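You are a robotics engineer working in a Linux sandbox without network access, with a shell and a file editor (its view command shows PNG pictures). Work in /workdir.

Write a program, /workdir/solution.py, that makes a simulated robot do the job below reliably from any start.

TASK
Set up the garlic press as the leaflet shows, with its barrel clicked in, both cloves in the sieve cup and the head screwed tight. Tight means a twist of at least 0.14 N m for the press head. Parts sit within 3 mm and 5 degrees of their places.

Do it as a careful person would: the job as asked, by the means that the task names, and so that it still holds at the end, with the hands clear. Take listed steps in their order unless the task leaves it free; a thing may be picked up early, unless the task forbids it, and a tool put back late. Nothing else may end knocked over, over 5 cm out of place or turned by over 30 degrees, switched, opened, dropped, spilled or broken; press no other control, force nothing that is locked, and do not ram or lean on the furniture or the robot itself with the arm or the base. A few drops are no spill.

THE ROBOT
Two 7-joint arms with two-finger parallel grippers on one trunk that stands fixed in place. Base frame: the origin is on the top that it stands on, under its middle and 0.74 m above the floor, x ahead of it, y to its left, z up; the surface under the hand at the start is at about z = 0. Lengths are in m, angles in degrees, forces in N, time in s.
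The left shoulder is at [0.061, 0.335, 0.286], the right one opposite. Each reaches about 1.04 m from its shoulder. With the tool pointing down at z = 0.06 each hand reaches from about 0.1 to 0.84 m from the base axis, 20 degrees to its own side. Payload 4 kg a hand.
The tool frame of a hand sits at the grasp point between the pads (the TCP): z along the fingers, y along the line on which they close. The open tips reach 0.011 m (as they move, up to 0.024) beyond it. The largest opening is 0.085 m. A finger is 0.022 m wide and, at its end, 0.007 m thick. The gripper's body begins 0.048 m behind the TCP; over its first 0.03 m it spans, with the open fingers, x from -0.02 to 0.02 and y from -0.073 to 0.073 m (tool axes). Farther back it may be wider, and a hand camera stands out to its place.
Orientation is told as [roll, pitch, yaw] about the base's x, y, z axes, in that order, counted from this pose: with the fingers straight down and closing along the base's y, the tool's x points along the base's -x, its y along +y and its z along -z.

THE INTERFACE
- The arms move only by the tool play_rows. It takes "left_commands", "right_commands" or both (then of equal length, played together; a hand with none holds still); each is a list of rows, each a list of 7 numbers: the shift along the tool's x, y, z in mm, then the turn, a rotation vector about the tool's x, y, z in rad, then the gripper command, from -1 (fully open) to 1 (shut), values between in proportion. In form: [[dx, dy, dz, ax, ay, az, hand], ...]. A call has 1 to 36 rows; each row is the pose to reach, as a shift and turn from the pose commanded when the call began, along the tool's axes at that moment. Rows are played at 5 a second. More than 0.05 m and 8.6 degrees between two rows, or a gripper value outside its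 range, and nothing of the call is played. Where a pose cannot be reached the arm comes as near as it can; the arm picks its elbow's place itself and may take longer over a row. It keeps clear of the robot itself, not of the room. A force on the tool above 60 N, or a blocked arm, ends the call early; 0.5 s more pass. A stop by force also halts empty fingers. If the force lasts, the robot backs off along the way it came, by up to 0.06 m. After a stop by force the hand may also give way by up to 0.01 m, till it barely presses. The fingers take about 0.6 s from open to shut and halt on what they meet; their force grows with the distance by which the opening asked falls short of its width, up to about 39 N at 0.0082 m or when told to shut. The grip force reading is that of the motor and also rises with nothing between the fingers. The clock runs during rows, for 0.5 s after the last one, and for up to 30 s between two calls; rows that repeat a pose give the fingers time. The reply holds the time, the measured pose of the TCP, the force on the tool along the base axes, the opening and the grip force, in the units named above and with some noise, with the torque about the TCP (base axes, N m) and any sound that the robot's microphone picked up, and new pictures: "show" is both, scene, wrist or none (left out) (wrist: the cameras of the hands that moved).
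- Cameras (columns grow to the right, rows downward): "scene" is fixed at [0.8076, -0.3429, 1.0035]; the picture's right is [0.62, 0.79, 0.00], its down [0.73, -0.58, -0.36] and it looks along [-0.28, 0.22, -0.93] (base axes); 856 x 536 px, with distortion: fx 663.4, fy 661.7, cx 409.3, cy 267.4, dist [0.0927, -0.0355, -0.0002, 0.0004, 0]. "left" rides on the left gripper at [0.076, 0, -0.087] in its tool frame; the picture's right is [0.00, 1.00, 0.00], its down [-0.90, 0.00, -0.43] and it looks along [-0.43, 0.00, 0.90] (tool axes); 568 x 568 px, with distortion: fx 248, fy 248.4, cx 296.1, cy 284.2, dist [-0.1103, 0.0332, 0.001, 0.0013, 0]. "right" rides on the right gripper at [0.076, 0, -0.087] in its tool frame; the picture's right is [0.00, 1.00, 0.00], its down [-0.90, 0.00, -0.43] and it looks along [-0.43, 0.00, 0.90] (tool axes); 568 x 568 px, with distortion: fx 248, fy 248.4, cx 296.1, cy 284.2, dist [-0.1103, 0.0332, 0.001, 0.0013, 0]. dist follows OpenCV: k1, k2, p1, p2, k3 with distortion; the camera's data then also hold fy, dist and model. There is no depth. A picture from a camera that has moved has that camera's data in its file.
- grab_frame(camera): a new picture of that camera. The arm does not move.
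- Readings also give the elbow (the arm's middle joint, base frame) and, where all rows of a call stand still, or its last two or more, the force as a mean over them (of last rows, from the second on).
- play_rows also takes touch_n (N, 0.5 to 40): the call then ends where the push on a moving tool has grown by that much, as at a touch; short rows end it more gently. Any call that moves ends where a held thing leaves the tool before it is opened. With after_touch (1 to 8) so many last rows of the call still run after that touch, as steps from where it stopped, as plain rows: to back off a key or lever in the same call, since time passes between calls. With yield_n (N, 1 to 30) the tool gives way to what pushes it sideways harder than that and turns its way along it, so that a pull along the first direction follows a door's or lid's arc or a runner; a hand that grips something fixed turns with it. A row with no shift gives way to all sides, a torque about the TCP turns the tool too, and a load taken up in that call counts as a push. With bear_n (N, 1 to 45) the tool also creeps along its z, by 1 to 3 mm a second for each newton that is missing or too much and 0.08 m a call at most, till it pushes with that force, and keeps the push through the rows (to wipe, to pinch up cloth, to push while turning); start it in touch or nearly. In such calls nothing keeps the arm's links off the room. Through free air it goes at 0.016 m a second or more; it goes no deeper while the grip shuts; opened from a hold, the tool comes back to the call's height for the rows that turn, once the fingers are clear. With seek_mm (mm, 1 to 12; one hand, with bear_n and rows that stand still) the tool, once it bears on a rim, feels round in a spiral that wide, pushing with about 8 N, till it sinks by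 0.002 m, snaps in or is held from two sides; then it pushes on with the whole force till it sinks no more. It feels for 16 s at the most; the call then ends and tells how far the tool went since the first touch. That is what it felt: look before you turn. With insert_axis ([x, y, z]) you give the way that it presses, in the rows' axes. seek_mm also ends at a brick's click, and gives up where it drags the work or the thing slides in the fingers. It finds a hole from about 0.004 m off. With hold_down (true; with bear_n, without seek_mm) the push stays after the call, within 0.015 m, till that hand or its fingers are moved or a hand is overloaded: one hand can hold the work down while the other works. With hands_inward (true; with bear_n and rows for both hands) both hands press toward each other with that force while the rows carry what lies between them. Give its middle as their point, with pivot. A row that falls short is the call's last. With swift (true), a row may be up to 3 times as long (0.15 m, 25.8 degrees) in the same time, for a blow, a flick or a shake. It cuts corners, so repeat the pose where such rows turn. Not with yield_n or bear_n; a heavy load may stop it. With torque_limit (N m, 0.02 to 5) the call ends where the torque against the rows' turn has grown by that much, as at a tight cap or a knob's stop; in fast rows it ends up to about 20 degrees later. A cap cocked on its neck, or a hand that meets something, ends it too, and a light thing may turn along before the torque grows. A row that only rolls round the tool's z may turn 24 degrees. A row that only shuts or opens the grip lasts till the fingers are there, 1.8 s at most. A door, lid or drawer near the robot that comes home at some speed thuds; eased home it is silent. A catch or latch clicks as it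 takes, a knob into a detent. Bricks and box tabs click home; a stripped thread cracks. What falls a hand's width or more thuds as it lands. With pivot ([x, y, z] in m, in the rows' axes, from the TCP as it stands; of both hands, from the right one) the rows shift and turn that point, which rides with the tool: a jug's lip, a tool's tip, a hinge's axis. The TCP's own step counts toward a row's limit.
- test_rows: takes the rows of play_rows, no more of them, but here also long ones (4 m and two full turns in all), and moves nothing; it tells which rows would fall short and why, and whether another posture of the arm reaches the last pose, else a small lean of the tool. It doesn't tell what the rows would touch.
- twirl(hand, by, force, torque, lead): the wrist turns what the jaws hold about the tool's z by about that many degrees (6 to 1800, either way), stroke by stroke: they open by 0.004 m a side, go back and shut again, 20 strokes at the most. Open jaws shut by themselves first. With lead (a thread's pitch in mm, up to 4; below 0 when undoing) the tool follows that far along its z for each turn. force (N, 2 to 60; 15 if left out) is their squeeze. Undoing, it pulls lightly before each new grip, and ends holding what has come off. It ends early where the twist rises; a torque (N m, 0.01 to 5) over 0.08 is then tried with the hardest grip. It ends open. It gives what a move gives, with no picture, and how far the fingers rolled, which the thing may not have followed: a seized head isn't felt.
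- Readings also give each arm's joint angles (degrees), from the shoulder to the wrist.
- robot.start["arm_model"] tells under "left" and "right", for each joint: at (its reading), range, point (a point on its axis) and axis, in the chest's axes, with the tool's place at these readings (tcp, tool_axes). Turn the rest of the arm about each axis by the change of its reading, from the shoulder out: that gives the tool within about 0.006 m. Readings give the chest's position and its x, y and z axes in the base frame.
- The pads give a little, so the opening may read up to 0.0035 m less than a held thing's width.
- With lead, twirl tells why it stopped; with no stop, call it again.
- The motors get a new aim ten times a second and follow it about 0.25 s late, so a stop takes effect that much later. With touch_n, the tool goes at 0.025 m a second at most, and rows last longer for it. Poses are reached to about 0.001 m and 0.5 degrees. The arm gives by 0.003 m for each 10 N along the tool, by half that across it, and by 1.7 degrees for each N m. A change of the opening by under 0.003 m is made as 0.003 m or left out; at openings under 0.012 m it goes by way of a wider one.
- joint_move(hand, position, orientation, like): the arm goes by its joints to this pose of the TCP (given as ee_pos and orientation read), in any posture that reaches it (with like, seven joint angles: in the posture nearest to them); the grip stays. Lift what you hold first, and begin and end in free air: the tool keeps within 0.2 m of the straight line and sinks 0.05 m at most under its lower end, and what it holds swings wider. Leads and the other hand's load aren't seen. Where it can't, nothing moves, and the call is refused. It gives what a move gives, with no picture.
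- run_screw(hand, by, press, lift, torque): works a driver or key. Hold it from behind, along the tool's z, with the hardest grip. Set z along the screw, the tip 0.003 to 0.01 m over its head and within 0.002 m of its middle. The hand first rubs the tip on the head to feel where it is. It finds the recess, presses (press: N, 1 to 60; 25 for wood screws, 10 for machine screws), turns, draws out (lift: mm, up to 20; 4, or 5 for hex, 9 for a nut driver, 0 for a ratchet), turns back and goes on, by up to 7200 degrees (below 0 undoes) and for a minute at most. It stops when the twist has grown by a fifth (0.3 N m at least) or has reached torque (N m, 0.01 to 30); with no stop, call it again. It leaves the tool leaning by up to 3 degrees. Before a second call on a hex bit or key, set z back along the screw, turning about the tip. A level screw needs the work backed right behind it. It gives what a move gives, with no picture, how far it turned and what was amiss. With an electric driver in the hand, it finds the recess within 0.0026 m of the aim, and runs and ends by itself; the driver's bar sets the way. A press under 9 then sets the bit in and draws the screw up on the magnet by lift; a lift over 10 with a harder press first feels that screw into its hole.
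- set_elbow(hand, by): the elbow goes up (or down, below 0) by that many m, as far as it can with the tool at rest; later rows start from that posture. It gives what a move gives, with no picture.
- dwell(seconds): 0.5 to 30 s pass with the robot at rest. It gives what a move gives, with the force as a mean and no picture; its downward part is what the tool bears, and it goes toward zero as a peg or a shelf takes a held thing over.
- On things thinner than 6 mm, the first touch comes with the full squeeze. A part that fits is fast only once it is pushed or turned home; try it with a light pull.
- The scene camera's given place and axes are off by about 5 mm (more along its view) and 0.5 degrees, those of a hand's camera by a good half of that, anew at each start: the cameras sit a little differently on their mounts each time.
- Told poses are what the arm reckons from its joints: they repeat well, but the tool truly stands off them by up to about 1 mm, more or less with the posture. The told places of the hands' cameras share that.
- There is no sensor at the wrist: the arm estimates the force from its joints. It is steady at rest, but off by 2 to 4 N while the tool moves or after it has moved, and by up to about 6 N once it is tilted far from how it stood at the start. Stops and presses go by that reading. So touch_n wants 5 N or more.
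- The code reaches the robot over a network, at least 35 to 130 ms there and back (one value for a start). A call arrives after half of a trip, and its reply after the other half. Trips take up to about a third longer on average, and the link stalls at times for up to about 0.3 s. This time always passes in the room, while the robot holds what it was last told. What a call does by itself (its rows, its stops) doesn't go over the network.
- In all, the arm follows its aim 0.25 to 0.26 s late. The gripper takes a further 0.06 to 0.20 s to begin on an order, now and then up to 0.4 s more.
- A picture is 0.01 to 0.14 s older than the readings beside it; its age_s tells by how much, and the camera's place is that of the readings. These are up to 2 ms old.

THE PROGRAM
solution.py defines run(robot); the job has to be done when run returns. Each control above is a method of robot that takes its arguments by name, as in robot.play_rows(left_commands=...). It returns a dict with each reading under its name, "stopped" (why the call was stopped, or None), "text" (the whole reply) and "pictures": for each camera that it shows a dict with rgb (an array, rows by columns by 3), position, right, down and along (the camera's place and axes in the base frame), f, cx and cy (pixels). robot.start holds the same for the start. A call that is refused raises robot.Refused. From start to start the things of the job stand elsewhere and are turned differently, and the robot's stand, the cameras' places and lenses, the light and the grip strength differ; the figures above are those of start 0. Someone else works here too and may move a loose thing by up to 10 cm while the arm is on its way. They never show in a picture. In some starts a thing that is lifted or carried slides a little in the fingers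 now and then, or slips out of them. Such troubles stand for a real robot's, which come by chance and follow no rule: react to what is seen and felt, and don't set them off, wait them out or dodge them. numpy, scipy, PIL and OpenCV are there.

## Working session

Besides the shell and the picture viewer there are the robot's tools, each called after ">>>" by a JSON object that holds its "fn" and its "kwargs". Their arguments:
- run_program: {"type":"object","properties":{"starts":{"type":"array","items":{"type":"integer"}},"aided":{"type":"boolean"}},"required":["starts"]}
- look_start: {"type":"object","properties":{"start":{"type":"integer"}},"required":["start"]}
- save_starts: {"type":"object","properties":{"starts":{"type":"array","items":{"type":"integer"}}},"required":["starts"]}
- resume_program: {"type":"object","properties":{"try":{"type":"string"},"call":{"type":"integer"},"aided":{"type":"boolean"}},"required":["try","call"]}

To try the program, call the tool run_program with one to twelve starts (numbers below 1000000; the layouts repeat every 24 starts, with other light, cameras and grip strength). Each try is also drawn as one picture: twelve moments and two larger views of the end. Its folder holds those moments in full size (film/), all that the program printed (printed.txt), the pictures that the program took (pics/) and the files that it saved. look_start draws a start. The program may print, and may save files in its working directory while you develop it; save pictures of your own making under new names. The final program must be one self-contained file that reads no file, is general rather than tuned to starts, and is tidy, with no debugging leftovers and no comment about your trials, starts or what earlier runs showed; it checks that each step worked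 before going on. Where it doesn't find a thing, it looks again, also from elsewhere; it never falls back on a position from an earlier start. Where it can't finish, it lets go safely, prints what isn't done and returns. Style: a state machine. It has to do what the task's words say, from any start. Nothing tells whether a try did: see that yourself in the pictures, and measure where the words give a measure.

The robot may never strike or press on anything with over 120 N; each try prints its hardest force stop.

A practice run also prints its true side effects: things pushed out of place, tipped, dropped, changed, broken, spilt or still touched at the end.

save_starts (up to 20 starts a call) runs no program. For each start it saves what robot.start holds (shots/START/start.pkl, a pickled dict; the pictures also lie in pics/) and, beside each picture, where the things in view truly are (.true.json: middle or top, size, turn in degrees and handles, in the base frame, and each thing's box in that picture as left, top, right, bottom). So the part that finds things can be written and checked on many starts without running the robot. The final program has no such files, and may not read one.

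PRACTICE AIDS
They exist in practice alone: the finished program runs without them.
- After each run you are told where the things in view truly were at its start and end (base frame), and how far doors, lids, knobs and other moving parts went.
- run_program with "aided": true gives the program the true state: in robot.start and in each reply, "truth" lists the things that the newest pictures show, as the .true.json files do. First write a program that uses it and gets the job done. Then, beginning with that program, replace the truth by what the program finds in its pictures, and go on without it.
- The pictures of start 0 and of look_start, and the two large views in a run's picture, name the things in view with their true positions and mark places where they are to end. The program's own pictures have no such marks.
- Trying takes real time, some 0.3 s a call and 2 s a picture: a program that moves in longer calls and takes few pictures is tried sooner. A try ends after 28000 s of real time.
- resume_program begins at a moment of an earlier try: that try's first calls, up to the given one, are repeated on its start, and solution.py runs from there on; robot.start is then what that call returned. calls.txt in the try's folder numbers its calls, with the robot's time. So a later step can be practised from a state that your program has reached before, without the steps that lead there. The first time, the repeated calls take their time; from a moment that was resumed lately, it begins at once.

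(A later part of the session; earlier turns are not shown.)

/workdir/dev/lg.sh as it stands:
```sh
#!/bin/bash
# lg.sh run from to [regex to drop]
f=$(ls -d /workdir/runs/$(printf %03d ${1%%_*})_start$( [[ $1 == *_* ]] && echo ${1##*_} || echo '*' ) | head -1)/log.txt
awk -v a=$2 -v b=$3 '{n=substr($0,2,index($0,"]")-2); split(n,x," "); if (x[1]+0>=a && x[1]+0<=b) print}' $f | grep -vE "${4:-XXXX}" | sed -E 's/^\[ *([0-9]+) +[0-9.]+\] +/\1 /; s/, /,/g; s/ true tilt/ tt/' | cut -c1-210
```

```bash
cd /workdir && dev/lg.sh 59_144 78 125 | cut -c1-190 | head -90
```

```text
78 pic right
78 follow stand True m0.81 s0.21 M1.5 (450.2,-71.7,0.0) lean0.0 yaw97.1 d1.1 
78 follow barrel True m0.83 s1.00 M11.6 (598.6,-214.9,0.0) lean0.0 yaw0.0 d1.0 
79 play_ r 4  [598.2,-215.5,89.3] [-0.3,0.1,-179.9] F [-1.0,-0.1,-1.3] Mz -0.19 w 0.0624 0.0 q7 -11.6 
80 pic right
80 follow stand True m0.81 s0.13 M1.0 (450.0,-72.1,0.0) lean0.0 yaw97.2 d1.1 
80 follow barrel True m0.78 s1.00 M10.3 (598.5,-215.0,0.0) lean0.0 yaw0.0 d0.9 
80 STATE GRASP barrel
81 play_ r 2  [599.4,-214.8,77.1] [0.1,-0.1,179.7] F [-0.9,-0.7,-1.4] Mz -0.15 w 0.0624 0.1 q7 -12.3 
82 play_ r 3 {'touch_n': 9} [597.8,-215.3,49.5] [0.1,-0.1,-179.8] F [0.8,-1.2,-0.7] Mz -0.23 w 0.0624 0.0 q7 -11.9 
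83 play_ r 3  [597.9,-214.9,49.8] [0.1,-0.1,-179.8] F [1.1,-0.8,0.2] Mz -0.16 w 0.0473 47.7 q7 -11.9 
84 play_ r 4  [598.3,-215.1,84.5] [0.1,0.0,-179.8] F [-0.3,-0.4,-3.3] Mz -0.28 w 0.0473 48.0 q7 -11.9 
84 STATE CARRY barrel
85 joint r 0  [598.5,-214.8,120.1] [0.1,-0.1,-179.8] F [-2.2,-0.5,-1.7] Mz -0.12 w 0.0473 47.5 q7 -11.9 
86 joint r 0  [450.4,-70.7,165.2] [0.1,0.1,-157.7] F [-0.6,-1.4,-1.2] Mz -0.21 w 0.0 38.3 q7 -11.3 stopped (right hand): the held thing left the tool; the comm
86 TROUBLE carry Dropped('the barrel slipped out of the fingers')
86 STATE RECOVER barrel
87 play_ r 3  [450.7,-70.5,195.5] [0.1,0.1,-157.7] F [-2.6,-1.4,-1.4] Mz -0.18 w 0.0 37.9 q7 -11.3 
88 play_ r 3  [450.7,-70.8,225.2] [0.1,0.1,-157.7] F [-1.9,-1.2,-0.3] Mz -0.24 w 0.0 38.4 q7 -11.3 
89 play_ r 3  [450.9,-70.7,255.3] [0.1,0.1,-157.7] F [0.0,-2.0,-1.7] Mz -0.18 w 0.0 38.5 q7 -11.3 
90 play_ r 3  [450.9,-70.7,255.0] [0.1,0.0,-157.8] F [0.0,-2.0,-1.8] Mz -0.17 w 0.0848 0.1 q7 -11.3 
90 STATE CHECK barrel
91 play_ r 3  [450.9,-70.7,255.0] [0.1,0.1,-157.8] F [0.0,-2.0,-1.8] Mz -0.17 w 0.0848 0.0 q7 -11.3 
92 joint r 0  [444.9,-89.1,196.9] [0.0,-9.8,-104.9] F [-0.7,-1.0,-0.4] Mz -0.2 w 0.0848 0.0 q7 35.7 
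93 pic right
93 follow stand True m0.51 s1.00 M3.9 (450.8,-70.4,0.0) lean0.0 yaw97.2 d1.2 
93 measure barrel ['m0.23 s1.00 M-0.3 (-0.2,-0.9,0.0) lean0.0 yaw-0.0'] 
94 joint r 0  [433.9,-60.1,196.5] [0.0,-10.0,149.8] F [-0.6,-2.4,-0.7] Mz -0.28 w 0.0848 0.1 q7 -55.5 
95 pic right
95 follow stand True m0.50 s1.00 M3.7 (450.7,-70.7,0.0) lean0.0 yaw97.3 d1.2 
95 measure barrel ['m0.21 s1.00 M-0.8 (-0.2,0.8,0.0) lean0.0 yaw-0.0'] 
96 joint r 0  [460.6,-53.6,196.8] [-0.1,-9.7,60.1] F [-1.1,-1.5,-1.3] Mz -0.23 w 0.0848 0.1 q7 -146.2 
97 pic right
97 follow stand True m0.47 s1.00 M3.3 (450.5,-70.7,0.0) lean0.0 yaw97.1 d1.2 
97 measure barrel ['m0.23 s1.00 M-0.4 (-0.8,0.8,0.0) lean0.0 yaw0.0'] 
97 TROUBLE check Trouble("the barrel doesn't sit where it should")
97 STATE RECOVER barrel
98 play_ r 3  [460.6,-53.6,196.6] [-0.1,-9.7,60.1] F [-1.1,-1.6,-1.3] Mz -0.23 w 0.0848 0.0 q7 -146.2 
98 STATE NEXT barrel
98 STATE SEARCH barrel
99 joint r 0  [442.8,-40.2,317.6] [0.1,5.0,105.2] F [-2.6,-1.7,-0.8] Mz -0.2 w 0.0848 0.1 q7 -115.5 
100 pic right
100 follow stand True m0.52 s1.00 M3.5 (450.7,-71.2,0.0) lean0.0 yaw97.2 d1.7 
100 search barrel m0.43 s1.00 M4.0 (435.5,-66.0,78.5) lean2.9 yaw0.0
100 STATE NEXT barrel
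100 STATE INSPECT barrel
101 joint r 0  [414.5,-27.3,227.8] [0.2,5.0,120.0] F [0.0,-3.0,-1.2] Mz -0.08 w 0.0848 0.1 q7 -106.3 
102 pic right
102 follow stand True m0.56 s0.79 M3.2 (450.3,-70.5,0.0) lean0.0 yaw97.2 d1.3 
102 search barrel LOST
102 TROUBLE inspect Trouble("the barrel isn't where it was seen")
102 STATE RECOVER barrel
103 play_ r 3  [414.7,-27.2,228.2] [0.2,5.0,119.9] F [0.0,-3.0,-1.3] Mz -0.08 w 0.0848 0.0 q7 -106.3 
103 STATE NEXT barrel
103 STATE SEARCH barrel
104 joint r 0  [415.1,-43.9,337.5] [0.1,4.8,135.0] F [-1.2,-0.9,-0.2] Mz -0.07 w 0.0848 0.1 q7 -87.6 
105 pic right
105 follow stand True m0.50 s1.00 M3.4 (451.4,-70.8,0.0) lean0.0 yaw97.2 d1.7 
105 search barrel m0.48 s0.45 M2.1 (471.0,-77.2,36.5) lean73.1 yaw154.2
105 STATE NEXT barrel
105 STATE INSPECT barrel
106 joint r 0  [436.0,-58.7,173.2] [0.1,-10.0,149.7] F [-0.7,-1.7,-0.3] Mz -0.25 w 0.0848 0.1 q7 -55.8 
107 pic right
107 follow stand True m0.66 s0.85 M4.0 (450.5,-70.7,0.0) lean0.0 yaw97.3 d1.1 
107 search barrel LOST
107 TROUBLE inspect Trouble("the barrel isn't where it was seen")
107 STATE RECOVER barrel
108 play_ r 3  [436.1,-58.8,173.3] [0.1,-9.9,149.7] F [-0.7,-1.7,-0.3] Mz -0.25 w 0.0848 0.0 q7 -55.8 
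108 STATE NEXT barrel
108 STATE SEARCH barrel
109 joint r 0  [414.9,-64.9,275.5] [-0.1,5.3,-179.8] F [0.3,-0.9,-0.3] Mz -0.23 w 0.0848 0.0 q7 -40.5 
110 pic right
110 follow stand True m0.53 s1.00 M3.7 (451.3,-71.0,0.0) lean0.0 yaw97.2 d1.5 
110 search barrel m0.45 s0.46 M1.9 (469.8,-78.8,37.0) lean74.2 yaw154.1
110 STATE NEXT barrel
110 STATE INSPECT barrel
111 joint r 0  [441.2,-78.3,172.9] [0.3,-10.0,-105.2] F [-1.5,-0.6,-0.9] Mz -0.3 w 0.0848 0.1 q7 33.0 
112 pic right
112 follow stand True m0.64 s0.85 M3.9 (450.8,-70.6,0.0) lean0.0 yaw97.3 d1.1 
112 search barrel LOST
112 TROUBLE inspect Trouble("the barrel isn't where it was seen")
112 STATE RECOVER barrel
113 play_ r 3  [441.1,-78.2,173.1] [0.3,-9.9,-105.3] F [-1.5,-0.5,-0.9] Mz -0.3 w 0.0848 0.0 q7 33.0 
113 STATE NEXT barrel
113 STATE SEARCH barrel
114 joint r 0  [428.5,-93.3,275.6] [0.1,5.0,-119.9] F [-0.3,-0.1,-1.2] Mz -0.26 w 0.0848 0.1 q7 29.4 
115 pic right
115 follow stand True m0.49 s1.00 M3.2 (451.2,-70.2,0.0) lean0.0 yaw97.2 d1.5 
115 search barrel LOST
116 joint r 0  [297.2,-328.8,603.3] [10.0,17.5,-149.1] F [-1.5,-1.3,-1.2] Mz -0.17 w 0.0848 0.0 q7 29.3 
```

```bash
cd /workdir && cat src/e_vision.py src/f_eyes.py
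```

```text
# ----------------------------------------------------------------------------
# Pictures
# ----------------------------------------------------------------------------

def camera_pose(picture):
    axes = np.transpose([picture["right"], picture["down"], picture["along"]])
    return pose(Rotation.from_matrix(axes).as_matrix(), picture["position"])


def ramp(x, none, full):
    return np.clip((x - none) / (full - none), 0, 1)


def doubled(v):
    """Plane vectors with their angles doubled and their lengths squared: opposite ones become the same."""
    return np.stack([v[..., 0] ** 2 - v[..., 1] ** 2, 2 * v[..., 0] * v[..., 1]], -1)


def sample(image, pixels):
    """The image's values at pixels of any array shape."""
    flat = pixels.reshape(-1, pixels.shape[-2], 2).astype(np.float32)
    values = cv2.remap(image, flat, None, cv2.INTER_LINEAR, borderMode=cv2.BORDER_REPLICATE)
    return values.reshape(pixels.shape[:-1] + image.shape[2:])


class View:
    """A picture with its camera's place and lens, and with its colours told from the table's."""

    CELL = 4
    FAINT = 0.03

    def __init__(self, picture, T, screens):
        self.T, self.screens = T, []
        self.error = 0.0        # how far (m) a place seen 1 m away may be off
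        self.focal = np.array([picture["f"], picture.get("fy", picture["f"])])
        self.centre = np.array([picture["cx"], picture["cy"]])
        self.bend = np.array(picture.get("dist", np.zeros(5)), float)
        self.rgb = picture["rgb"].astype(np.float32)
        self.size = np.array(self.rgb.shape[1::-1])
        cells = np.stack(np.meshgrid(*(np.arange(0, n, self.CELL) + 1.5 for n in self.size)), -1)
        self.spots = self.ground(cells.reshape(-1, 2)).reshape(cells.shape[:2] + (3,))
        self.free = np.ones(cells.shape[:2], bool)
        for screen in screens:
            self.screen(*screen)
        red, green, blue = np.log(cv2.GaussianBlur(self.rgb, (0, 0), 1.0) + 8).transpose(2, 0, 1)
        tone = np.dstack([(red + green + blue) / 3, red - green, green - blue])
        light, warm, yellow = (tone - self.table_tone(tone[1::self.CELL, 1::self.CELL])).transpose(2, 0, 1)
        green = ramp(warm, -0.07, -0.14) * ramp(yellow - warm, -0.02, 0.06) * ramp(light, -0.1, -0.3)
        brass = ramp(yellow, 0.25, 0.45) * ramp(warm, 0.04, 0.12)
        olive = ramp(yellow, 0.04, 0.1) * ramp(warm, 0.03, -0.01) * (1 - green)
        pale = ramp(yellow, -0.04, -0.09) * ramp(warm, -0.2, -0.13) * (1 - green)
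        dark = ramp(light, -0.45, -0.7) * (1 - green) * (1 - brass)
        self.tints = {"green": green, "brass": brass, "pale": pale, "steel": np.maximum(pale, dark),
                      "olive": olive, "garlic": olive * ramp(light, -0.9, -0.6)}
        red, green, blue = np.log(cv2.GaussianBlur(self.rgb, (0, 0), 0.7) + 30).transpose(2, 0, 1)
        self.detail = np.dstack([(red + green + blue) / 3, red - green, green - blue])
        self.table = ramp(np.hypot(warm, yellow), 0.12, 0.06) * ramp(light, -1.2, -0.8)

    def screen(self, *screen):
        """Take note of something that stands before the table."""
        self.screens.append(screen)
        self.free[self.free] = ~hidden(self.spots[self.free], self.T[:3, 3], [screen])

    def table_tone(self, tone):
        """The commonest colour of what lies flat before the robot."""
        ahead = np.all(np.abs(self.spots[..., :2] - (0.45, 0)) < (0.5, 0.4), -1)
        tones = tone[self.free & ahead] if np.sum(self.free & ahead) > 200 else tone.reshape(-1, 3)
        tones = tones[(tones[:, 1] > -0.03) & (tones[:, 2] > 0)]
        return np.median(tones, 0)

    def project(self, points, T=None):
        T = self.T if T is None else T
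        local = (points - T[:3, 3]) @ T[:3, :3]
        x, y = np.moveaxis(local[..., :2] / np.maximum(local[..., 2:], 1e-4), -1, 0)
        k1, k2, p1, p2, k3 = self.bend
        r = np.minimum(x * x + y * y, 6)
        radial = 1 + r * (k1 + r * (k2 + r * k3))
        return self.centre + self.focal * np.stack([x * radial + 2 * p1 * x * y + p2 * (r + 2 * x * x),
                                                    y * radial + 2 * p2 * x * y + p1 * (r + 2 * y * y)], -1)

    def ground(self, pixels, height=0.0):
        """Where the rays of pixels meet a level plane."""
        flat = cv2.undistortPointsIter(((pixels - self.centre) / self.focal)[:, None], np.eye(3), self.bend,
                                       None, None, (cv2.TERM_CRITERIA_COUNT, 15, 0))[:, 0]
        rays = unit(np.c_[flat, np.ones(len(flat))]) @ self.T[:3, :3].T
        return self.T[:3, 3] + rays * (self.T[2, 3] - height) / np.maximum(-rays[:, 2:], 0.05)

    def frames(self, pixels, border=3):
        return np.all((pixels > border) & (pixels < self.size - 1 - border), -1)

    def open_at(self, pixels):
        """Which pixels lie in the picture and show the table or something on it."""
        cells = np.clip(pixels // self.CELL, 0, np.array(self.free.shape[::-1]) - 1).astype(int)
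        return self.frames(pixels) & self.free[cells[..., 1], cells[..., 0]]

    def shows(self, points, screens=()):
        """Which points lie in the picture with nothing before them."""
        return self.frames(self.project(points)) & ~hidden(points, self.T[:3, 3], [*self.screens, *screens])

    def scale(self, point):
        """Pixels for each metre at a point."""
        return self.focal[0] / np.linalg.norm(point - self.T[:3, 3])

    def across(self, points, directions, T=None):
        """The pixels of edge points and the edges' normals there."""
        pixels = self.project(points, T)
        return pixels, unit(self.project(points + 0.0005 * directions, T) - pixels)[:, ::-1] * [-1, 1]

    def nearest_edges(self, pixels, normals, reach):
        """For each pixel, how far along its normal the likeliest edge lies, and how clear (0 to 1) it is."""
        steps = np.arange(-reach - 1, reach + 1.1, 0.5)
        line = pixels[:, None] + steps[:, None] * normals[:, None]
        beside = 1.2 * normals[:, None, ::-1] * [-1, 1]
        values = sum(sample(self.detail, line + k * beside) for k in (-1, 0, 1)) / 3
        slope = np.linalg.norm(values[:, 2:] - values[:, :-2], axis=2)
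        before, here, after = slope[:, :-2], slope[:, 1:-1], slope[:, 2:]
        aligned = ramp(np.sum(unit(sample(self.grain(1), line[:, 2:-2])) * doubled(normals)[:, None], 2), 0.5, 0.85)
        clear = here ** 2 / (here ** 2 + self.FAINT ** 2) * ((here >= before) & (here > after)) * aligned
        best = np.arange(len(pixels)), np.argmax(clear * here ** 0.25 * np.exp(-(steps[2:-2] / reach) ** 2), 1)
        between_steps = 0.25 * (after - before)[best] / np.maximum((2 * here - before - after)[best], 1e-6)
        return steps[2:-2][best[1]] + np.clip(between_steps, -0.25, 0.25), clear[best]

    @lru_cache(8)
    def grain(self, blur):
        """The edges at a coarseness: their clearness times the cosine and sine of twice their angle."""
        smooth = cv2.GaussianBlur(self.detail, (0, 0), blur / 2)
        dx, dy = (cv2.Sobel(smooth, -1, *order, scale=max(1, blur / 2) / 8) for order in ((1, 0), (0, 1)))
        edges = doubled(np.stack([dx, dy], -1)).sum(2)
        return edges / (np.linalg.norm(edges, axis=2, keepdims=True) + (1.5 * self.FAINT) ** 2)


# ----------------------------------------------------------------------------
# Measuring and finding things
# ----------------------------------------------------------------------------

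# `match` is the share of the edges that the picture bears out, and `firm` that share in the worst direction.
Fit = namedtuple("Fit", "T match firm seen merit")
ON_TABLE = np.array([0.02, 0.02, 0, 0, 0, 0.3])
CAMERA_PLAY = np.array([0.0004, 0.0004, 0.0004, 0.001, 0.001, 0.001])


def outline(view, parts, T, screens=()):
    """The edges of rigidly joined parts, given as (shape, pose), that a view shows: points and
    directions in the frame T, and what share of the edges facing the camera they are."""
    eye = apply(inv(T), view.T[None, :3, 3])[0]
    spacing = max(3 / view.scale(T[:3, 3]), parts[0][0].radius / 40)
    lines = []
    for number, (shape, at) in enumerate(parts):
        points, directions = shape.edges(apply(inv(at), eye[None])[0], spacing)
        points = apply(at, points)
        seen = ~hidden(points, eye, [(*part, 0.0) for part in parts[:number] + parts[number + 1:]])
        lines.append((points[seen], directions[seen] @ at[:3, :3].T))
    points, directions = (np.vstack(column) for column in zip(*lines))
    seen = view.shows(apply(T, points), screens)
    return points[seen], directions[seen], np.average(seen, weights=np.linalg.norm(directions, axis=1)), spacing


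def fit(views, parts, T, spread=ON_TABLE, about=None, screens=(), reach=8, play=CAMERA_PLAY):
    """Move the pose T till the parts' edges lie on those in the views. `spread` says how far
    it may go along and about the axes of the frame `about`; `play` says the same of the
    camera on its mount. Returns the fit and the camera's correction."""
    about = shift(*apply(T, parts[0][0].middle[None])[0]) if about is None else about
    limits = np.r_[spread, play]
    unknown = np.flatnonzero(limits)
    x = np.zeros(12)

    def placed(x):
        return about @ twist(x[:6]) @ inv(about) @ T

    slack = max(0.8, 0.0005 * views[0].scale(about[:3, 3])) * (1.4 if parts[0][0].tint == "steel" else 1.0)
    reaches = np.maximum(reach * np.array([1, 1, 0.7, 0.45, 0, 0, 0]), slack * np.array([3, 3, 3, 3, 3, 2.5, 2]))
    for round_, reach in enumerate(reaches):
        if round_ % 3 == 0:
            lines = [outline(view, parts, placed(x), screens) for view in views]
            if min(len(line[0]) for line in lines) < 6:
                return Fit(T, 0.0, 0.0, 0.0, 0.0), np.eye(4)
        nudged = [x + 1e-5 * np.eye(12)[i] for i in unknown]
        slopes, facing, misses, clear = [], [], [], []
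        for view, (points, directions, _, _) in zip(views, lines):
            now = placed(x)
            pixels, normals = view.across(apply(now, points), directions @ now[:3, :3].T, view.T @ twist(x[6:]))
            moved = np.array([view.project(apply(placed(y), points), view.T @ twist(y[6:])) for y in nudged])
            slopes.append(np.sum((moved - pixels) * normals, 2).T / 1e-5 * limits[unknown])
            for column, values in zip((facing, misses, clear), (normals, *view.nearest_edges(pixels, normals, reach))):
                column.append(values)
        slopes, facing, misses, clear = (np.concatenate(column) for column in (slopes, facing, misses, clear))
        step, off = np.zeros(len(unknown)), x[unknown] / limits[unknown]
        for _ in range(4):
            weights = clear / (1 + ((misses - slopes @ step) / (0.35 * reach)) ** 2) ** 2 / reach ** 2
            stiffness = (slopes.T * weights) @ slopes + np.eye(len(unknown))
            step = np.linalg.solve(stiffness, slopes.T @ (weights * misses) - off)
        x[unknown] += step * limits[unknown]
    support = clear * ramp(np.abs(misses), 2 * slack, slack)
    sure = np.linalg.norm(np.vstack([line[1] for line in lines]), axis=1)
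    merit = sure @ (support - 0.25) * lines[0][3] / parts[0][0].radius
    ways = (facing @ ring(1.0, 24).T) ** 4
    firm = np.min(support @ ways / (ways.sum(0) + 1e-9))
    return Fit(placed(x), sure @ support / sure.sum(), firm, min(line[2] for line in lines), merit), twist(x[6:])


def seeds(view, shape, area, height, count=4):
    """The places in an area that look most like a patch of the shape's tint and size on the table."""
    tint, cell = shape.tint, max(0.002, shape.radius / 8)
    xs, ys = (np.arange(low, high, cell) for low, high in zip(*area))
    height += shape.thickness * (0.95 if tint == "steel" else 0.5)
    grid = np.stack(np.meshgrid(xs, ys, [height]), -1)[:, :, 0]
    pixels = view.project(grid)
    free = view.open_at(pixels) & ((grid - view.T[:3, 3]) @ view.T[:3, 2] > 0.02)
    inside, width = sample(view.tints[tint], pixels) * free, shape.radius / cell
    promise = cv2.GaussianBlur(inside, (0, 0), 0.4 * width) - 1.2 * cv2.GaussianBlur(inside, (0, 0), 1.3 * width)
    promise *= cv2.GaussianBlur(sample(view.table, pixels) * free + 0.15, (0, 0), 1.3 * width)
    peaks = (promise > 0.015) & (promise >= cv2.dilate(promise, np.ones((int(width) + 1,) * 2)))
    return grid[peaks][np.argsort(-promise[peaks])[:count]]


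@lru_cache(None)
def painted(shape):
    """Points on the shape where it has its main tint, and the normals there."""
    points = shape.skin(shape.radius / 10)
    points = points[Shape(shape.solids[0]).distance(points) < 0.002]
    points = points[np.random.default_rng(0).permutation(len(points))[:240]]
    return points + 0.0005 * shape.normals(points), shape.normals(points)


def likeness(view, shape, T, shifts=np.zeros((1, 3)), screens=()):
    """For each shift of a pose, how well (0 to 1) the shape's tint is seen on it and not round it."""
    tint, eye = view.tints[shape.tint], apply(inv(T), view.T[None, :3, 3])[0]
    points, normals = painted(shape)
    shown = ~shape.hides(points, eye, -0.0002)
    if shape.tint == "steel":     # an outer face that mirrors the table has the table's colour
        rays = unit(points - eye)
        mirrored = rays - 2 * np.sum(rays * normals, 1, keepdims=True) * normals
        shown &= (mirrored @ T[2, :3] > 0.1) | (np.sum(points[:, :2] * normals[:, :2], 1) < -0.005)
    corners, ways = apply(T, shape.points), ring(1.0, 24)
    outermost = corners[np.argmax(view.project(corners) @ ways.T, 0)]
    around = view.project(outermost + shifts[:, None]) + ways * (2 + 0.1 * shape.radius * view.scale(T[:3, 3]))
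    spill = np.mean(sample(tint, around) * view.open_at(around), 1)
    points = apply(T, points[shown])
    points = points[view.shows(points, screens)]
    if not len(points):
        return 0 * spill
    covered = np.sum(sample(tint, view.project(points + shifts[:, None])), 1)
    return covered / max(len(points), 0.3 * shown.sum()) * (1 - spill)


def guesses(view, shape, rests, place, within, height, screens):
    """The likeliest rough poses of a thing that rests in one of these ways within some distance of a place."""
    step = max(shape.radius / 14, 1.2 / view.scale(place))
    offsets = step * np.arange(-round(within / step), round(within / step) + 1)
    shifts = lattice(offsets, offsets, [0])
    grain = view.grain(round(1.5 * step * view.scale(place)))
    found = []
    for R, period in rests:
        tries = []
        for yaw in np.arange(0, max(period, 1), 10 if shape.radius > 0.06 else 15):
            T = shape.resting(turn(2, yaw) @ R, place, height)
            points, directions = shape.edges(apply(inv(T), view.T[None, :3, 3])[0], 2 * step)
            points = apply(T, points)
            normals = view.across(points, directions @ T[:3, :3].T)[1]
            along = np.sum(sample(grain, view.project(points + shifts[:, None])) * doubled(normals), 2)
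            sure = np.linalg.norm(directions, axis=1)
            shown = sure * view.shows(points, screens)
            score = along @ shown / max(shown.sum(), 0.6 * sure.sum()) * (0.1 + likeness(view, shape, T, shifts))
            tries.append((score.max(), shift(*shifts[score.argmax()]) @ T))
        found += sorted(tries, key=lambda t: -t[0])[:2]
    return [T for score, T in found if score > max(0.02, 0.4 * max(t[0] for t in found))]


def find_leaflet(view, area):
    """The fit of the leaflet: white paper with a green panel at its lower right, and no white round it."""
    shape = SHAPES["leaflet"]
    paper = [(x, z) for x in (-195, -70, 65, 198) for z in (15, 100, 190, 270)]
    panel = [(x, z) for x in (95, 172) for z in (22, 45, 68)]
    around = [(x, z) for x in (-235, 235) for z in (40, 150, 260)]
    around += [(x, z) for x in (-140, 0, 140) for z in (-25, 330)]
    marks = apply(shape.solids[0].at, np.insert(np.array(paper + panel + around) / 1000, 1, 0, 1))
    groups = np.split(np.arange(len(marks)), np.cumsum([len(paper), len(panel)]))
    signs = [cv2.blur(view.tints["pale"], (5, 5)), cv2.blur(view.tints["green"], (5, 5)), 1 - view.tints["pale"]]

    def best_of(places, yaws):
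        tries = []
        for yaw in yaws:
            pixels = view.project(apply(turn(2, yaw), marks) + places[:, None])
            free = view.open_at(pixels)
            score = unit(view.T[:3, 3] - places) @ (turn(2, yaw) @ shape.solids[0].at)[:3, 1] < -0.2
            for sign, group in zip(signs, groups):
                known = free[:, group]
                score = score * (np.sum(sample(sign, pixels[:, group]) * known, 1) + 0.4) / (known.sum(1) + 2)
            tries.append((score.max(), yaw, places[score.argmax()]))
        return max(tries, key=lambda t: t[0])

    def grid(low, high, step):
        return lattice(*(np.arange(a, b, step) for a, b in zip(low, high)), [0])

    _, yaw, place = best_of(grid(*area, 0.02), np.arange(0, 360, 10))
    score, yaw, place = best_of(grid(place[:2] - 0.03, place[:2] + 0.03, 0.005), yaw + np.arange(-10, 11, 2))
    found = fit([view], [(shape, FLAT)], shift(*place) @ turn(2, yaw), reach=0.02 * view.scale(place))[0]
    return found._replace(merit=score)


class Eyes:
    """Takes pictures and keeps the room's record of the things up to date."""

    AREA = np.array([(-0.1, -0.62), (1.08, 0.6)])
    IN_HAND = np.array([0.002, 0, 0.003, 0, 0.04, 0])
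    TWISTED = np.array([0.001, 0.001, 0.001, 0, 0, 0.2])
    ASKEW = np.array([0.01, 0.01, 0.005, 0.2, 0.2, 0.3])
    MOUNT_PLAY = np.array([0.004, 0.004, 0.004, 0.01, 0.01, 0.01])

    def __init__(self, robot, room):
        self.robot, self.room = robot, room

    def look(self, arm=None):
        """A new view from an arm's camera, or from the scene camera."""
        camera = arm.side if arm else "scene"
        picture = self.robot.grab_frame(camera=camera)["pictures"][camera]
        view = View(picture, arm.T @ arm.mount if arm else camera_pose(picture), self.room.screens(arm))
        view.error = (0.004 if arm.calibrated else 0.03) if arm else 0.02
        return view

    def in_front(self, thing):
        """What may hide a thing."""
        return [(t.shape, t.T, min(t.doubt, 0.003)) for t in self.room.known((thing,))
                if not t.lost and t.kind not in ("leaflet", "saucer") and not (t.seated and thing.kind == "stand")]

    def note(self, view, thing, T):
        """Take over a pose, unless the record holds a better one that agrees with it."""
        T = self.right_way_round(view, thing, T) if thing.kind == "sieve cup" else T
        way = view.T[:3, 3] - T[:3, 3]
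        doubt = view.error * np.linalg.norm(way) / max(unit(way)[2], 0.3)
        if thing.lost or doubt < 1.5 * thing.doubt or gap(thing.T, T)[0] > 2 * doubt + 0.002:
            self.room.put(thing, T, doubt)

    def right_way_round(self, view, cup, T):
        """The sieve cup has the same outline either way round; a ring of 18 holes marks its bottom.
        Where the view can't tell, the cup is taken to point as it did."""
        eye = view.T[:3, 3]
        both = T, T @ shift(z=cup.shape.high[2]) @ OVER
        bottom_near, mouth_near = sorted(both, key=lambda T: (eye - T[:3, 3]) @ T[:3, 2])
        circles = np.insert(ring(0.0137, 72), 2, 0, 1) + 0.0005 * lattice(range(-3, 4), range(-3, 4), [0])[:, None]
        shades = sample(view.detail, view.project(apply(bottom_near, circles)))[..., 0]
        power = np.abs(np.fft.rfft(shades) / 72) ** 2
        if np.max(power[:, 18] / (power[:, np.r_[8:15, 22:29]].mean(1) + 1e-6)) > 36:
            return bottom_near
        end = bottom_near[:3, 3]
        facing = unit(eye - end) @ mouth_near[:3, 2]
        through = facing > 0.8 and lean(mouth_near) > 45        # holes that show the table hardly stand out
        if view.scale(end) * facing > 550 and not through and view.shows(end[None], self.in_front(cup))[0]:
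            return mouth_near
        before = UP if cup.T is None else cup.T[:3, 2]
        return max((bottom_near, mouth_near), key=lambda T: T[:3, 2] @ (before + 0.1 * UP))

    def follow(self, view, thing):
        """Look for a thing where the record has it. True: it is there. False: it is gone.
        None: this view can't tell."""
        scale, screens = view.scale(thing.middle()), self.in_front(thing)
        if scale * thing.shape.radius < 8 or thing.shape.radius < 0.05 and not view.shows(thing.middle()[None])[0]:
            return None
        reach = np.clip(scale * (thing.doubt + 0.003) + view.error * view.focal[0], 4, 20)
        found = fit([view], self.room.parts(thing), thing.T, screens=screens, reach=reach)[0]
        if found.match < 0.43 and found.firm < 0.3 or likeness(view, thing.shape, found.T, screens=screens)[0] < 0.15:
            return False if found.seen > 0.7 else None
        if found.seen < 0.4:    # too little to measure by, but it may bear the record out
            return True if found.merit > 0.8 and gap(found.T, thing.T)[0] < 0.004 else None
        self.note(view, thing, found.T)
        return True

    def search(self, view, wanted):
        """Look all over a view for lost things. The best fits claim their places first."""
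        leaflet = self.room.things["leaflet"]
        if leaflet in wanted:
            found = find_leaflet(view, self.AREA)
            if found.merit > 0.33 and found.match > 0.4 and found.seen > 0.4:
                self.note(view, leaflet, found.T)
                view.screen(leaflet.shape, found.T, 0.01)
        for tints in (("green", "pale"), ("steel", "brass"), ("garlic",)):
            finds = [(*find, t) for t in wanted if t.shape.tint in tints for find in self.finds(view, t)]
            for _, T, thing in sorted(finds, key=lambda find: -find[0]):
                middle = apply(T, thing.shape.middle[None])[0]
                refuted = sum(np.linalg.norm(middle - place) < 0.03 for place in thing.ghosts)
                if thing.lost and refuted < (1 if view.error > 0.01 else 2) and self.room.has_room(thing, T):
                    self.note(view, thing, T)

    def finds(self, view, thing):
        """The poses at which a view may show a thing, each after its merit. One that has fallen
        may rest in any way, also askew on something."""
        screens, askew = self.in_front(thing), thing.upset and view.error < 0.01
        rests = [(R, period) for R, period in RESTS[thing.kind] if thing.upset or abs(lean(R) - thing.rest) < 35]
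        within = thing.shape.radius * (0.9 if thing.upset else 0.6)
        starts = [T for height, area in self.room.supports(thing, self.AREA)
                  for place in seeds(view, thing.shape, area, height) if self.room.rests_at(thing, place, height)
                  for T in guesses(view, thing.shape, rests, place, within, height, screens)]
        if askew and thing.T is not None:
            starts += [raised(thing.T, rise) for rise in (0, 0.007, 0.014, 0.028)]
        for T in starts:
            for spread, prior in [(ON_TABLE, 1.0)] + [(self.ASKEW, 0.6)] * askew:
                reach = max(3, view.scale(T[:3, 3]) * thing.shape.radius / 7)
                found = fit([view], [(thing.shape, FLAT)], T, spread, screens=screens, reach=reach)[0]
                if found.match > (0.38 if thing.upset else 0.46) and found.seen > 0.45:
                    alike = likeness(view, thing.shape, found.T, screens=screens)[0]
                    prior *= found.firm * alike if thing.upset else 1.0 if abs(lean(T) - thing.rest) < 8 else 0.5
                    if alike * (found.firm if thing.upset else 1.0) > 0.21:
                        yield prior * found.match ** 2 * (alike * found.merit) ** 0.5, found.T

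    def update(self, view, wanted=None):
        """Check all things against a view; look anew for those that are lost and for the wanted one.
        Returns the things that the view shows."""
        loose = [t for t in self.room.loose() if t.kind != "leaflet" or t.lost]
        seen = {t: self.follow(view, t) for t in loose if not t.lost and t is not wanted}
        missing = [t for t in loose if t.lost or seen.get(t) is False or t is wanted]
        places = {t: t.middle() for t in missing if not t.lost}
        for thing in missing:
            thing.lost = True
        self.search(view, missing)
        for thing, place in places.items():
            if thing.lost or np.linalg.norm(thing.middle() - place) > 0.04:
                thing.ghosts.append(place)
        return [t for t in loose if seen.get(t) or t in missing and not t.lost]

    def in_hand(self, view, arm, twisted=False):
        """Whether the held thing is seen between the pads. Notes if it has slid down and tipped
        there or, while it is being `twisted`, has stayed behind them."""
        thing = arm.load
        if thing.kind == "clove":
            return True
        if twisted:
            starts, spread = arm.T @ turn(2, np.arange(0, -50, -8)) @ arm.hold, self.TWISTED
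        else:
            starts, spread = [raised(thing.T, -drop) for drop in (0, 0.004, 0.009)], self.IN_HAND
            starts += [*(arm.T @ turn(1, [-10, 10]) @ arm.hold)]
        parts, screens = [(thing.shape, FLAT)], self.in_front(thing)
        found = max((fit([view], parts, T, spread, arm.T, screens, 6)[0] for T in starts), key=lambda f: f.merit)
        unmoved = fit([view], parts, thing.T, np.zeros(6), arm.T, screens, 0)[0]
        seen = max(found.match, unmoved.match) > 0.38
        if seen and (twisted or unmoved.merit < 0.7 * found.merit):
            arm.hold, thing.T = inv(arm.T) @ found.T, found.T
        return seen

    def calibrate(self, arm, views):
        """Work out how the camera sits on its mount, from views of the stand."""
        stand = self.room.things["stand"]
        found, correction = fit(views, self.room.parts(stand), stand.T, reach=14, play=self.MOUNT_PLAY)
        if found.match < 0.5:
            raise Trouble("the views of the stand don't agree")
        arm.mount, arm.calibrated = arm.mount @ correction, True
        self.room.put(stand, found.T, 0.001)
        for view in views:
            view.T, view.error = view.T @ correction, 0.004
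            self.update(view)

    def measure_leaflet(self, view):
        """Note exactly where the leaflet stands. Returns whether the view showed it well enough."""
        leaflet = self.room.things["leaflet"]
        view.screens = [screen for screen in view.screens if screen[0] is not leaflet.shape]
        found = fit([view], self.room.parts(leaflet), leaflet.T, screens=self.in_front(leaflet), reach=14)[0]
        good = found.match > 0.6 and found.firm > 0.4 and found.seen > 0.3
        if good:
            self.room.put(leaflet, found.T, 0.004)
        return good

    def garlic(self, view):
        """The share of the sieve cup's floor that garlic covers. Its wall is left out: it mirrors the cloves."""
        floor = np.insert(np.vstack([ring(r / 1000, 4 * r) for r in range(1, 18, 2)]), 2, 0.009, 1)
        return sample(view.tints["olive"], view.project(apply(self.room.things["sieve cup"].T, floor))).mean()

    def is_in_place(self, view, part):
        """Whether a seated part is seen where the record has it."""
        found = fit([view], [(part.shape, FLAT)], part.T, screens=self.in_front(part), reach=5)[0]
        distance, angle = gap(found.T, part.T)
        return found.match > 0.45 and distance < 0.003 and (angle < 5 or part.kind != "yoke")
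```

```bash
cd /workdir && cat dev/pics.py; cat dev/crop.py; cat dev/lib.py; dev/py dev/pics.py 59_144 93 95 97 102 107 112
```

```text
import sys, glob, cv2, numpy as np
# pics.py RUN_START n n n ... -> tmp/m.png : the program's pictures by log number (centre crop with :c)
from lib import *
ims = []
for a in sys.argv[2:]:
    room, eyes, arm, v = moment(sys.argv[1], int(a.split(':')[0]))
    im = v.rgb.astype(np.uint8)
    if arm: im = im[20:400, 100:480]
    ims.append(cv2.resize(im, (330, 330)))
montage(ims, 4, '/workdir/tmp/m.png')
# crop.py RUN_START x y z half name name ... -> tmp/m.png: crops round a point
import sys
from lib import *
d=rundir(sys.argv[1]); P=np.array([float(a) for a in sys.argv[2:5]]); half=float(sys.argv[5]); ims=[]
for a in sys.argv[6:]:
    f=glob.glob(f'{d}/pics/{int(a):03d}_*.png')[0]; p=loadpic(f); v=View(p,camera_pose(p),[])
    c=v.project(P[None])[0]; r=half*v.scale(P); k=150/r
    M=np.array([[k,0,150-k*c[0]],[0,k,150-k*c[1]]])
    im=cv2.warpAffine(p['rgb'],M,(300,300),flags=cv2.INTER_CUBIC); cv2.putText(im,a,(4,16),0,0.6,(255,255,255),2)
    ims.append(im); ims.append(cv2.warpAffine((np.dstack([v.tints['olive']]*3)*255).astype(np.uint8),M,(300,300)))
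montage(ims,4,'/workdir/tmp/m.png')
# offline access to the sources
import glob,json,pickle,sys,time
for _f in sorted(glob.glob('/workdir/src/*.py')):
    exec(compile(open(_f).read(),_f,'exec'),globals())
np.set_printoptions(precision=4,suppress=True,linewidth=200)
def start(n): return pickle.load(open(f'/workdir/shots/{n}/start.pkl','rb'))
def loadpic(path):
    d=json.load(open(path[:-4]+'.json')); d['rgb']=cv2.imread(path)[:,:,::-1].copy(); return d
NAMES={'press stand':'stand','steel catch cup':'catch cup','press yoke':'yoke','steel sieve cup':'sieve cup','brass barrel':'barrel','press head':'head','leaflet':'leaflet','white saucer':'saucer','plump garlic clove':'clove'}
def truth(n):
    out={}
    for cam in ('left','right','scene'):
        k=0
        for t in json.load(open(f'/workdir/shots/{n}/pics/000_{cam}.true.json'))['things']:
            name=NAMES.get(t['name'])
            if name=='leaflet' and abs(t['centre'][2]-0.133)>0.01: continue
            if name=='clove':
                if any(np.allclose(t['centre'],o['centre']) for o in out.values()): continue
                name='second clove' if 'first clove' in out else 'first clove'
            if name: out[name]=t
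    return out
def true_pose(name,t):
    c=np.array(t['centre']); R=turn(2,t['yaw'])
    if name=='head': R=R@turn(1,90)
    if 'clove' in name: R=R@turn(2,90)
    sh=SHAPES['clove' if 'clove' in name else name]
    return shift(*c)@R@shift(*-sh.middle)
class FakeRobot:
    class Refused(Exception): pass
    def __init__(s,st): s.start=st
def montage(ims,cols,out):
    h=max(i.shape[0] for i in ims); w=max(i.shape[1] for i in ims); rows=(len(ims)+cols-1)//cols
    M=np.zeros((rows*h,cols*w,3),np.uint8)
    for k,i in enumerate(ims): M[k//cols*h:k//cols*h+i.shape[0],k%cols*w:k%cols*w+i.shape[1]]=i
    cv2.imwrite(out,M[:,:,::-1])
def classmap(v):
    col={'green':(0,255,0),'brass':(255,128,0),'pale':(0,128,255),'garlic':(255,255,0)}
    im=sum(v.tints[k][...,None]*np.array(c) for k,c in col.items())+v.table[...,None]*70
    fr=cv2.resize(v.free.astype(np.uint8),tuple(v.size),interpolation=0)
    im=np.clip(im,0,255)*(0.35+0.65*fr[...,None])
    return im.astype(np.uint8)
def wrist_view(path,opening=85,extra=()):
    p=loadpic(path); side='left' if 'left' in path else 'right'
    st=start(0); a=Arm(FakeRobot(st),side,None)
    T=camera_pose(p); tool=T@inv(a.mount)
    v=View(p,T,[(hand_shape(opening),tool,0.002)]+list(extra)); v.tool=tool
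    return v
def overlay(im,v,shape,T,col=(255,0,0),k=1):
    P,D,_,_=outline(v,[(shape,FLAT)],T)
    for u in v.project(apply(T,P)): cv2.circle(im,tuple(np.round((u*k+(k-1)/2)*16).astype(int)),8 if k==1 else 14,col,-1,cv2.LINE_AA,4)
def robot_screens(st,cam):
    rb=FakeRobot(st); arms=[Arm(rb,s,None) for s in('left','right')]
    screens=[(MAST,np.eye(4),0.01)]
    for a in arms:
        b=a.chain.balls(*a.chain.forward(a.q[None])[:2])[0]; b=np.vstack([b[0]*[1,1,0.2],b]); B=np.r_[0.055,BALLS]
        if a.side==cam: screens+=[(Balls(b[:LINKS],B[:LINKS]),np.eye(4),0.005),(hand_shape(85),a.T,0.002)]
        else: screens.append((Balls(b,B),np.eye(4),0.005))
    return screens
def true_room(n,doubt=0.001):
    st=start(n); rb=FakeRobot(st); arms=[Arm(rb,s,None) for s in('left','right')]; room=Room(arms)
    tr={}
    for m in (n%24,n%24+24):
        if m<40: tr.update(truth(m))
    for k,t in tr.items():
        T=true_pose(k,t)
        if 'clove' in k: T[2,3]=0.0112
        else: T[2,3]-=apply(T,room.things[k].shape.points)[:,2].min()
        room.put(room.things[k],T,0.01 if k=='leaflet' else doubt)
    return room
def set_q(arm,q): arm.q=np.array(q,float); arm.T=arm.chain.forward(arm.q[None])[0][0]

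def rundir(r): return r if '/' in str(r) else glob.glob(f'/workdir/runs/{int(str(r).split("_")[0]):03d}_start{str(r).split("_")[1] if "_" in str(r) else "*"}')[0]
def looks(r): return pickle.load(open(rundir(r)+'/looks.pkl','rb'))
def picfile(r,n):
    d=rundir(r); return [f for f in sorted(glob.glob(d+'/pics/*.png'),key=lambda f:int(f.split('/')[-1].split('_')[0])) if '/000_' not in f][looks(r)[n]['order']-len(looks(r))]
def moment(r,n):
    """room, eyes, arm, view as at picture n of a run"""
    d=rundir(r); L=looks(r)[n]; st=pickle.load(open(d+'/calls.pkl','rb'))[0][2]
    rb=FakeRobot(st); arms=[Arm(rb,s,None) for s in('left','right')]; room=Room(arms)
    for k,t in L['things'].items(): room.things[k].__dict__.update(t)
    for a,x in zip(arms,L['arms']): a.__dict__.update(x); a.load=x['load'] and room.things[x['load']]
    arm={'left':arms[0],'right':arms[1]}.get(L['side'])
    v=View(loadpic(picfile(r,n)),L['T'],room.screens(arm)); v.error=L['error']; v.truth=L['truth']
    return room,Eyes(rb,room),arm,v
def showfit(v,parts,T,screens=(),size=400,margin=1.25):
    """zoomed crop; green = supported edge points, red = unsupported"""
    P,D,_,_=outline(v,parts,T,screens); u,nrm=v.across(apply(T,P),D@T[:3,:3].T)
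    miss,clear=v.nearest_edges(u,nrm,1.5); sup=clear*ramp(np.abs(miss),1.6,0.8)
    c=(u.min(0)+u.max(0))/2; half=np.ptp(u,axis=0).max()/2*margin; k=size/2/half
    M=np.array([[k,0,size/2-k*c[0]],[0,k,size/2-k*c[1]]]); im=cv2.warpAffine(v.rgb.astype(np.uint8),M,(size,size),flags=cv2.INTER_CUBIC); raw=im.copy()
    for p,s_ in zip(u@M[:,:2].T+M[:,2],sup): cv2.circle(im,tuple(np.round(p*16).astype(int)),18,(int(255*(1-s_)),int(255*s_),0),-1,cv2.LINE_AA,4)
    return raw,im
def job_at(r,n,state=None):
    d=rundir(r); st=pickle.load(open(d+'/calls.pkl','rb'))[0][2]
    snap=[x for x in pickle.load(open(d+'/snaps.pkl','rb')) if x[0]==n and (not state or x[1]==state)][0]
    job=Job(FakeRobot(st)); dd=pickle.loads(snap[2])
    def live(x):
        if isinstance(x, tuple) and x and isinstance(x[0], str):
            if x[0] == '@arm': return next(a for a in job.arms if a.side == x[1])
            if x[0] == '@thing': return job.things[x[1]]
            if x[0] == '@nt': return globals()[x[1]](*[live(v) for v in x[2]])
            if x[0] == '@counter': return Counter({live(k): v for k, v in x[1]})
        return [live(v) for v in x] if isinstance(x, list) else x
    for o, f in [(job, dd['job']), (job.planner, dd['planner']), *zip(job.arms, dd['arms']), *((job.things[k], f) for k, f in dd['things'].items())]:
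        o.__dict__.update({k: live(v) for k, v in f.items()})
    return job
```

View /workdir/tmp/m.png

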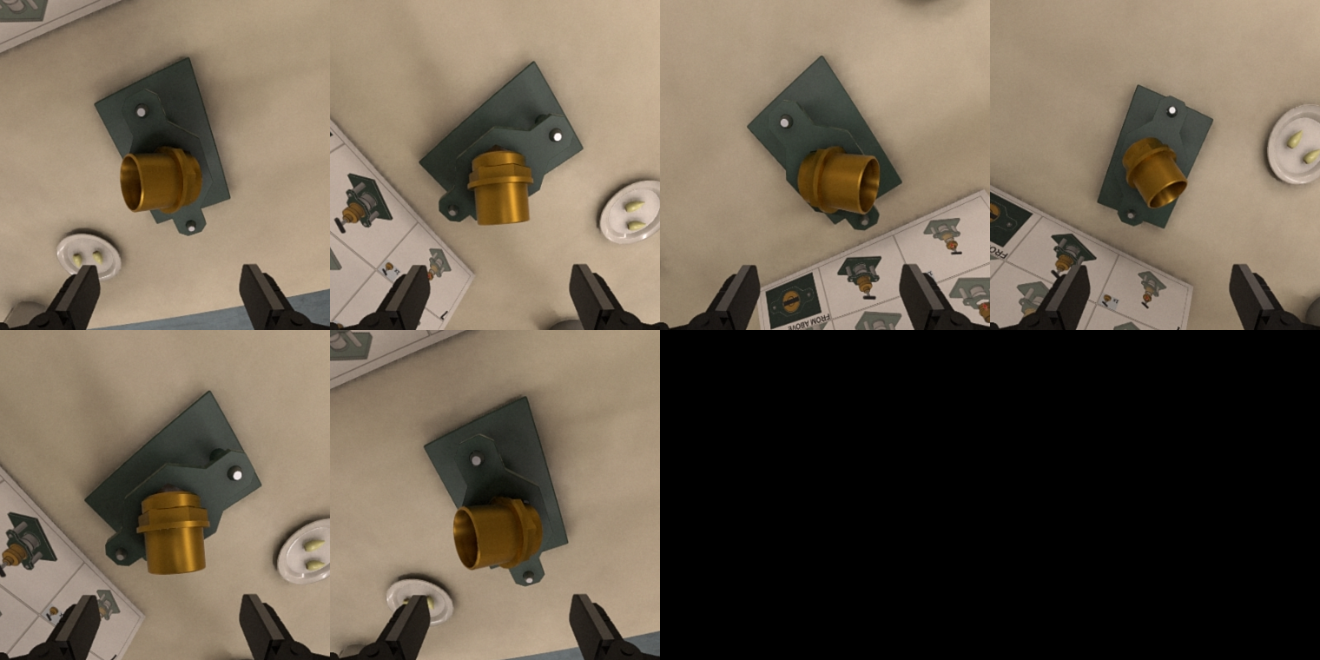

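```bash
cd /workdir && dev/lg.sh 58_140 64 200 'play_|joint|pic |follow (stand|saucer|barrel|head|sieve|first|second|yoke)|STATE (RECOVER|NEXT)' | cut -c1-150 | head -80
```

```text
66 STATE CARRY yoke
67 TROUBLE carry Dropped('the yoke slipped out of the fingers')
69 STATE SEARCH yoke
71 search yoke m0.85 s0.95 M4.4 (649.1,-195.2,15.5) lean16.7 yaw89.6
71 STATE INSPECT yoke
73 search yoke m0.84 s1.00 M4.6 (648.6,-195.1,15.5) lean16.7 yaw89.6
73 follow catch cup False m0.42 s0.97 M2.0 (580.7,-199.7,15.0) lean0.0 yaw94.9 d0.0 
73 TROUBLE inspect Trouble('the falling yoke may have knocked the catch cup out of its ring')
74 STATE CHECK catch cup
77 measure catch cup ['m0.41 s1.00 M1.9 (-0.2,1.5,0.0) lean0.0 yaw-0.0'] 
79 measure catch cup ['m0.16 s0.96 M-1.0 (-0.9,-1.3,0.0) lean0.0 yaw-0.0'] 
82 measure catch cup ['m0.21 s0.96 M-0.4 (0.1,-0.7,0.0) lean0.0 yaw0.0'] 
82 TROUBLE check Trouble("the catch cup doesn't sit where it should")
83 STATE INSPECT yoke
85 search catch cup m0.59 s1.00 M3.9 (583.4,-199.2,22.0) lean0.0 yaw95.0
85 search yoke m0.87 s1.00 M4.9 (648.8,-194.8,15.5) lean16.7 yaw89.9
85 STATE PLAN yoke
85 plan left w32 a45 tilt48 c5.7+3.6 STAGE (280.0,-40.0,5.0) lean0.0 yaw15.0
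85 STATE APPROACH yoke
90 follow catch cup False m0.24 s1.00 M-0.2 (586.1,-198.2,22.0) lean0.0 yaw95.0 d0.9 
90 search catch cup m0.46 s0.98 M2.4 (572.1,-231.1,34.4) lean76.1 yaw89.6
92 STATE GRASP yoke
96 STATE CARRY yoke
99 STATE SET_DOWN yoke
100 in_hand True m0.87 s0.84 M4.1 m0.20 s0.88 M-0.4 vs nominal [  2.5  -0.    4.5  -0.  -12.9  -0. ] (281.2,-39.0,24.3) lean13.1 yaw14.9 
102 STATE RELEASE yoke
104 STATE INSPECT catch cup
107 search catch cup m0.38 s0.95 M1.5 (584.8,-201.3,15.0) lean0.0 yaw-0.0
107 STATE PLAN catch cup
107 plan left w53 a15 tilt15 c2.0+0.7 SEAT (580.7,-199.4,15.0) lean0.0 yaw5.0
107 STATE APPROACH catch cup
112 follow catch cup False m0.40 s0.96 M1.7 (584.5,-198.4,15.0) lean0.0 yaw-0.0 d1.0 
112 search catch cup m0.73 s0.57 M2.8 (583.0,-201.9,47.0) lean180.0 yaw-0.0
112 TROUBLE approach Trouble('the catch cup or a neighbour has moved')
113 STATE INSPECT catch cup
115 search catch cup m0.67 s1.00 M4.1 (581.8,-199.6,75.0) lean180.0 yaw0.0
115 STATE PLAN catch cup
115 plan left w53 a135 tilt45 c4.6+10.9 STAGE (432.1,-73.7,22.1) lean81.1 yaw60.0
115 STATE APPROACH catch cup
119 follow catch cup False m0.05 s0.90 M-1.6 (582.5,-198.8,75.0) lean180.0 yaw0.0 d0.7 
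119 search catch cup LOST
119 TROUBLE approach Trouble("the catch cup isn't seen before the hand")
121 STATE SEARCH catch cup
123 search catch cup LOST
126 search catch cup m0.55 s0.59 M1.9 (570.4,-194.5,47.0) lean180.0 yaw-0.0
126 STATE INSPECT catch cup
129 search catch cup m0.58 s0.52 M2.0 (581.9,-199.2,47.0) lean180.0 yaw0.0
129 STATE PLAN catch cup
129 plan left w51 a155 tilt25 c2.8+1.0 STAGE (493.3,-152.9,47.0) lean180.0 yaw0.0
129 STATE APPROACH catch cup
133 follow catch cup None m0.25 s0.69 M0.0 (583.4,-196.3,47.0) lean180.0 yaw0.0 d0.8 
133 TROUBLE approach Trouble("the catch cup isn't seen before the hand")
135 STATE INSPECT catch cup
137 search catch cup m0.70 s1.00 M4.6 (581.8,-198.9,75.0) lean180.0 yaw-0.0
137 STATE PLAN catch cup
137 plan left w53 a120 tilt60 c5.7+10.3 STAGE (455.3,-55.9,22.1) lean81.1 yaw-165.0
137 STATE APPROACH catch cup
141 follow catch cup False m0.28 s1.00 M0.3 (577.2,-199.6,75.0) lean180.0 yaw-0.0 d0.7 
141 search catch cup m0.62 s0.92 M3.1 (551.7,-203.0,37.8) lean73.3 yaw9.2
141 TROUBLE approach Trouble('the catch cup or a neighbour has moved')
142 STATE INSPECT catch cup
145 search catch cup m0.85 s1.00 M8.6 (552.4,-201.6,31.7) lean59.4 yaw4.7
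145 STATE PLAN catch cup
145 plan left w53 a90 tilt31 c3.8+1.8 STAGE (447.5,-334.1,19.3) lean59.4 yaw-25.3
145 STATE APPROACH catch cup
149 follow catch cup True m0.81 s1.00 M8.1 (553.0,-201.8,31.7) lean59.4 yaw4.6 d0.9 
151 follow catch cup True m0.84 s1.00 M8.4 (552.8,-202.1,31.7) lean59.4 yaw5.6 d0.7 
151 STATE GRASP catch cup
155 STATE CARRY catch cup
158 STATE SET_DOWN catch cup
159 in_hand True m0.89 s0.84 M6.3 m0.83 s0.83 M5.6 vs nominal [-0.1  0.   0.2  0.   0.   0. ] (447.9,-334.5,54.2) lean59.5 yaw-25.5 
161 STATE RELEASE catch cup
163 STATE INSPECT catch cup
165 search catch cup LOST
165 TROUBLE inspect Trouble("the catch cup isn't where it was seen")
166 STATE SEARCH catch cup
168 search catch cup LOST
168 search catch cup m0.95 s1.00 M8.0 (425.5,-314.3,0.0) lean0.0 yaw-0.0
168 STATE INSPECT catch cup
170 search catch cup m0.98 s1.00 M8.4 (425.2,-315.0,0.0) lean0.0 yaw-0.0
```

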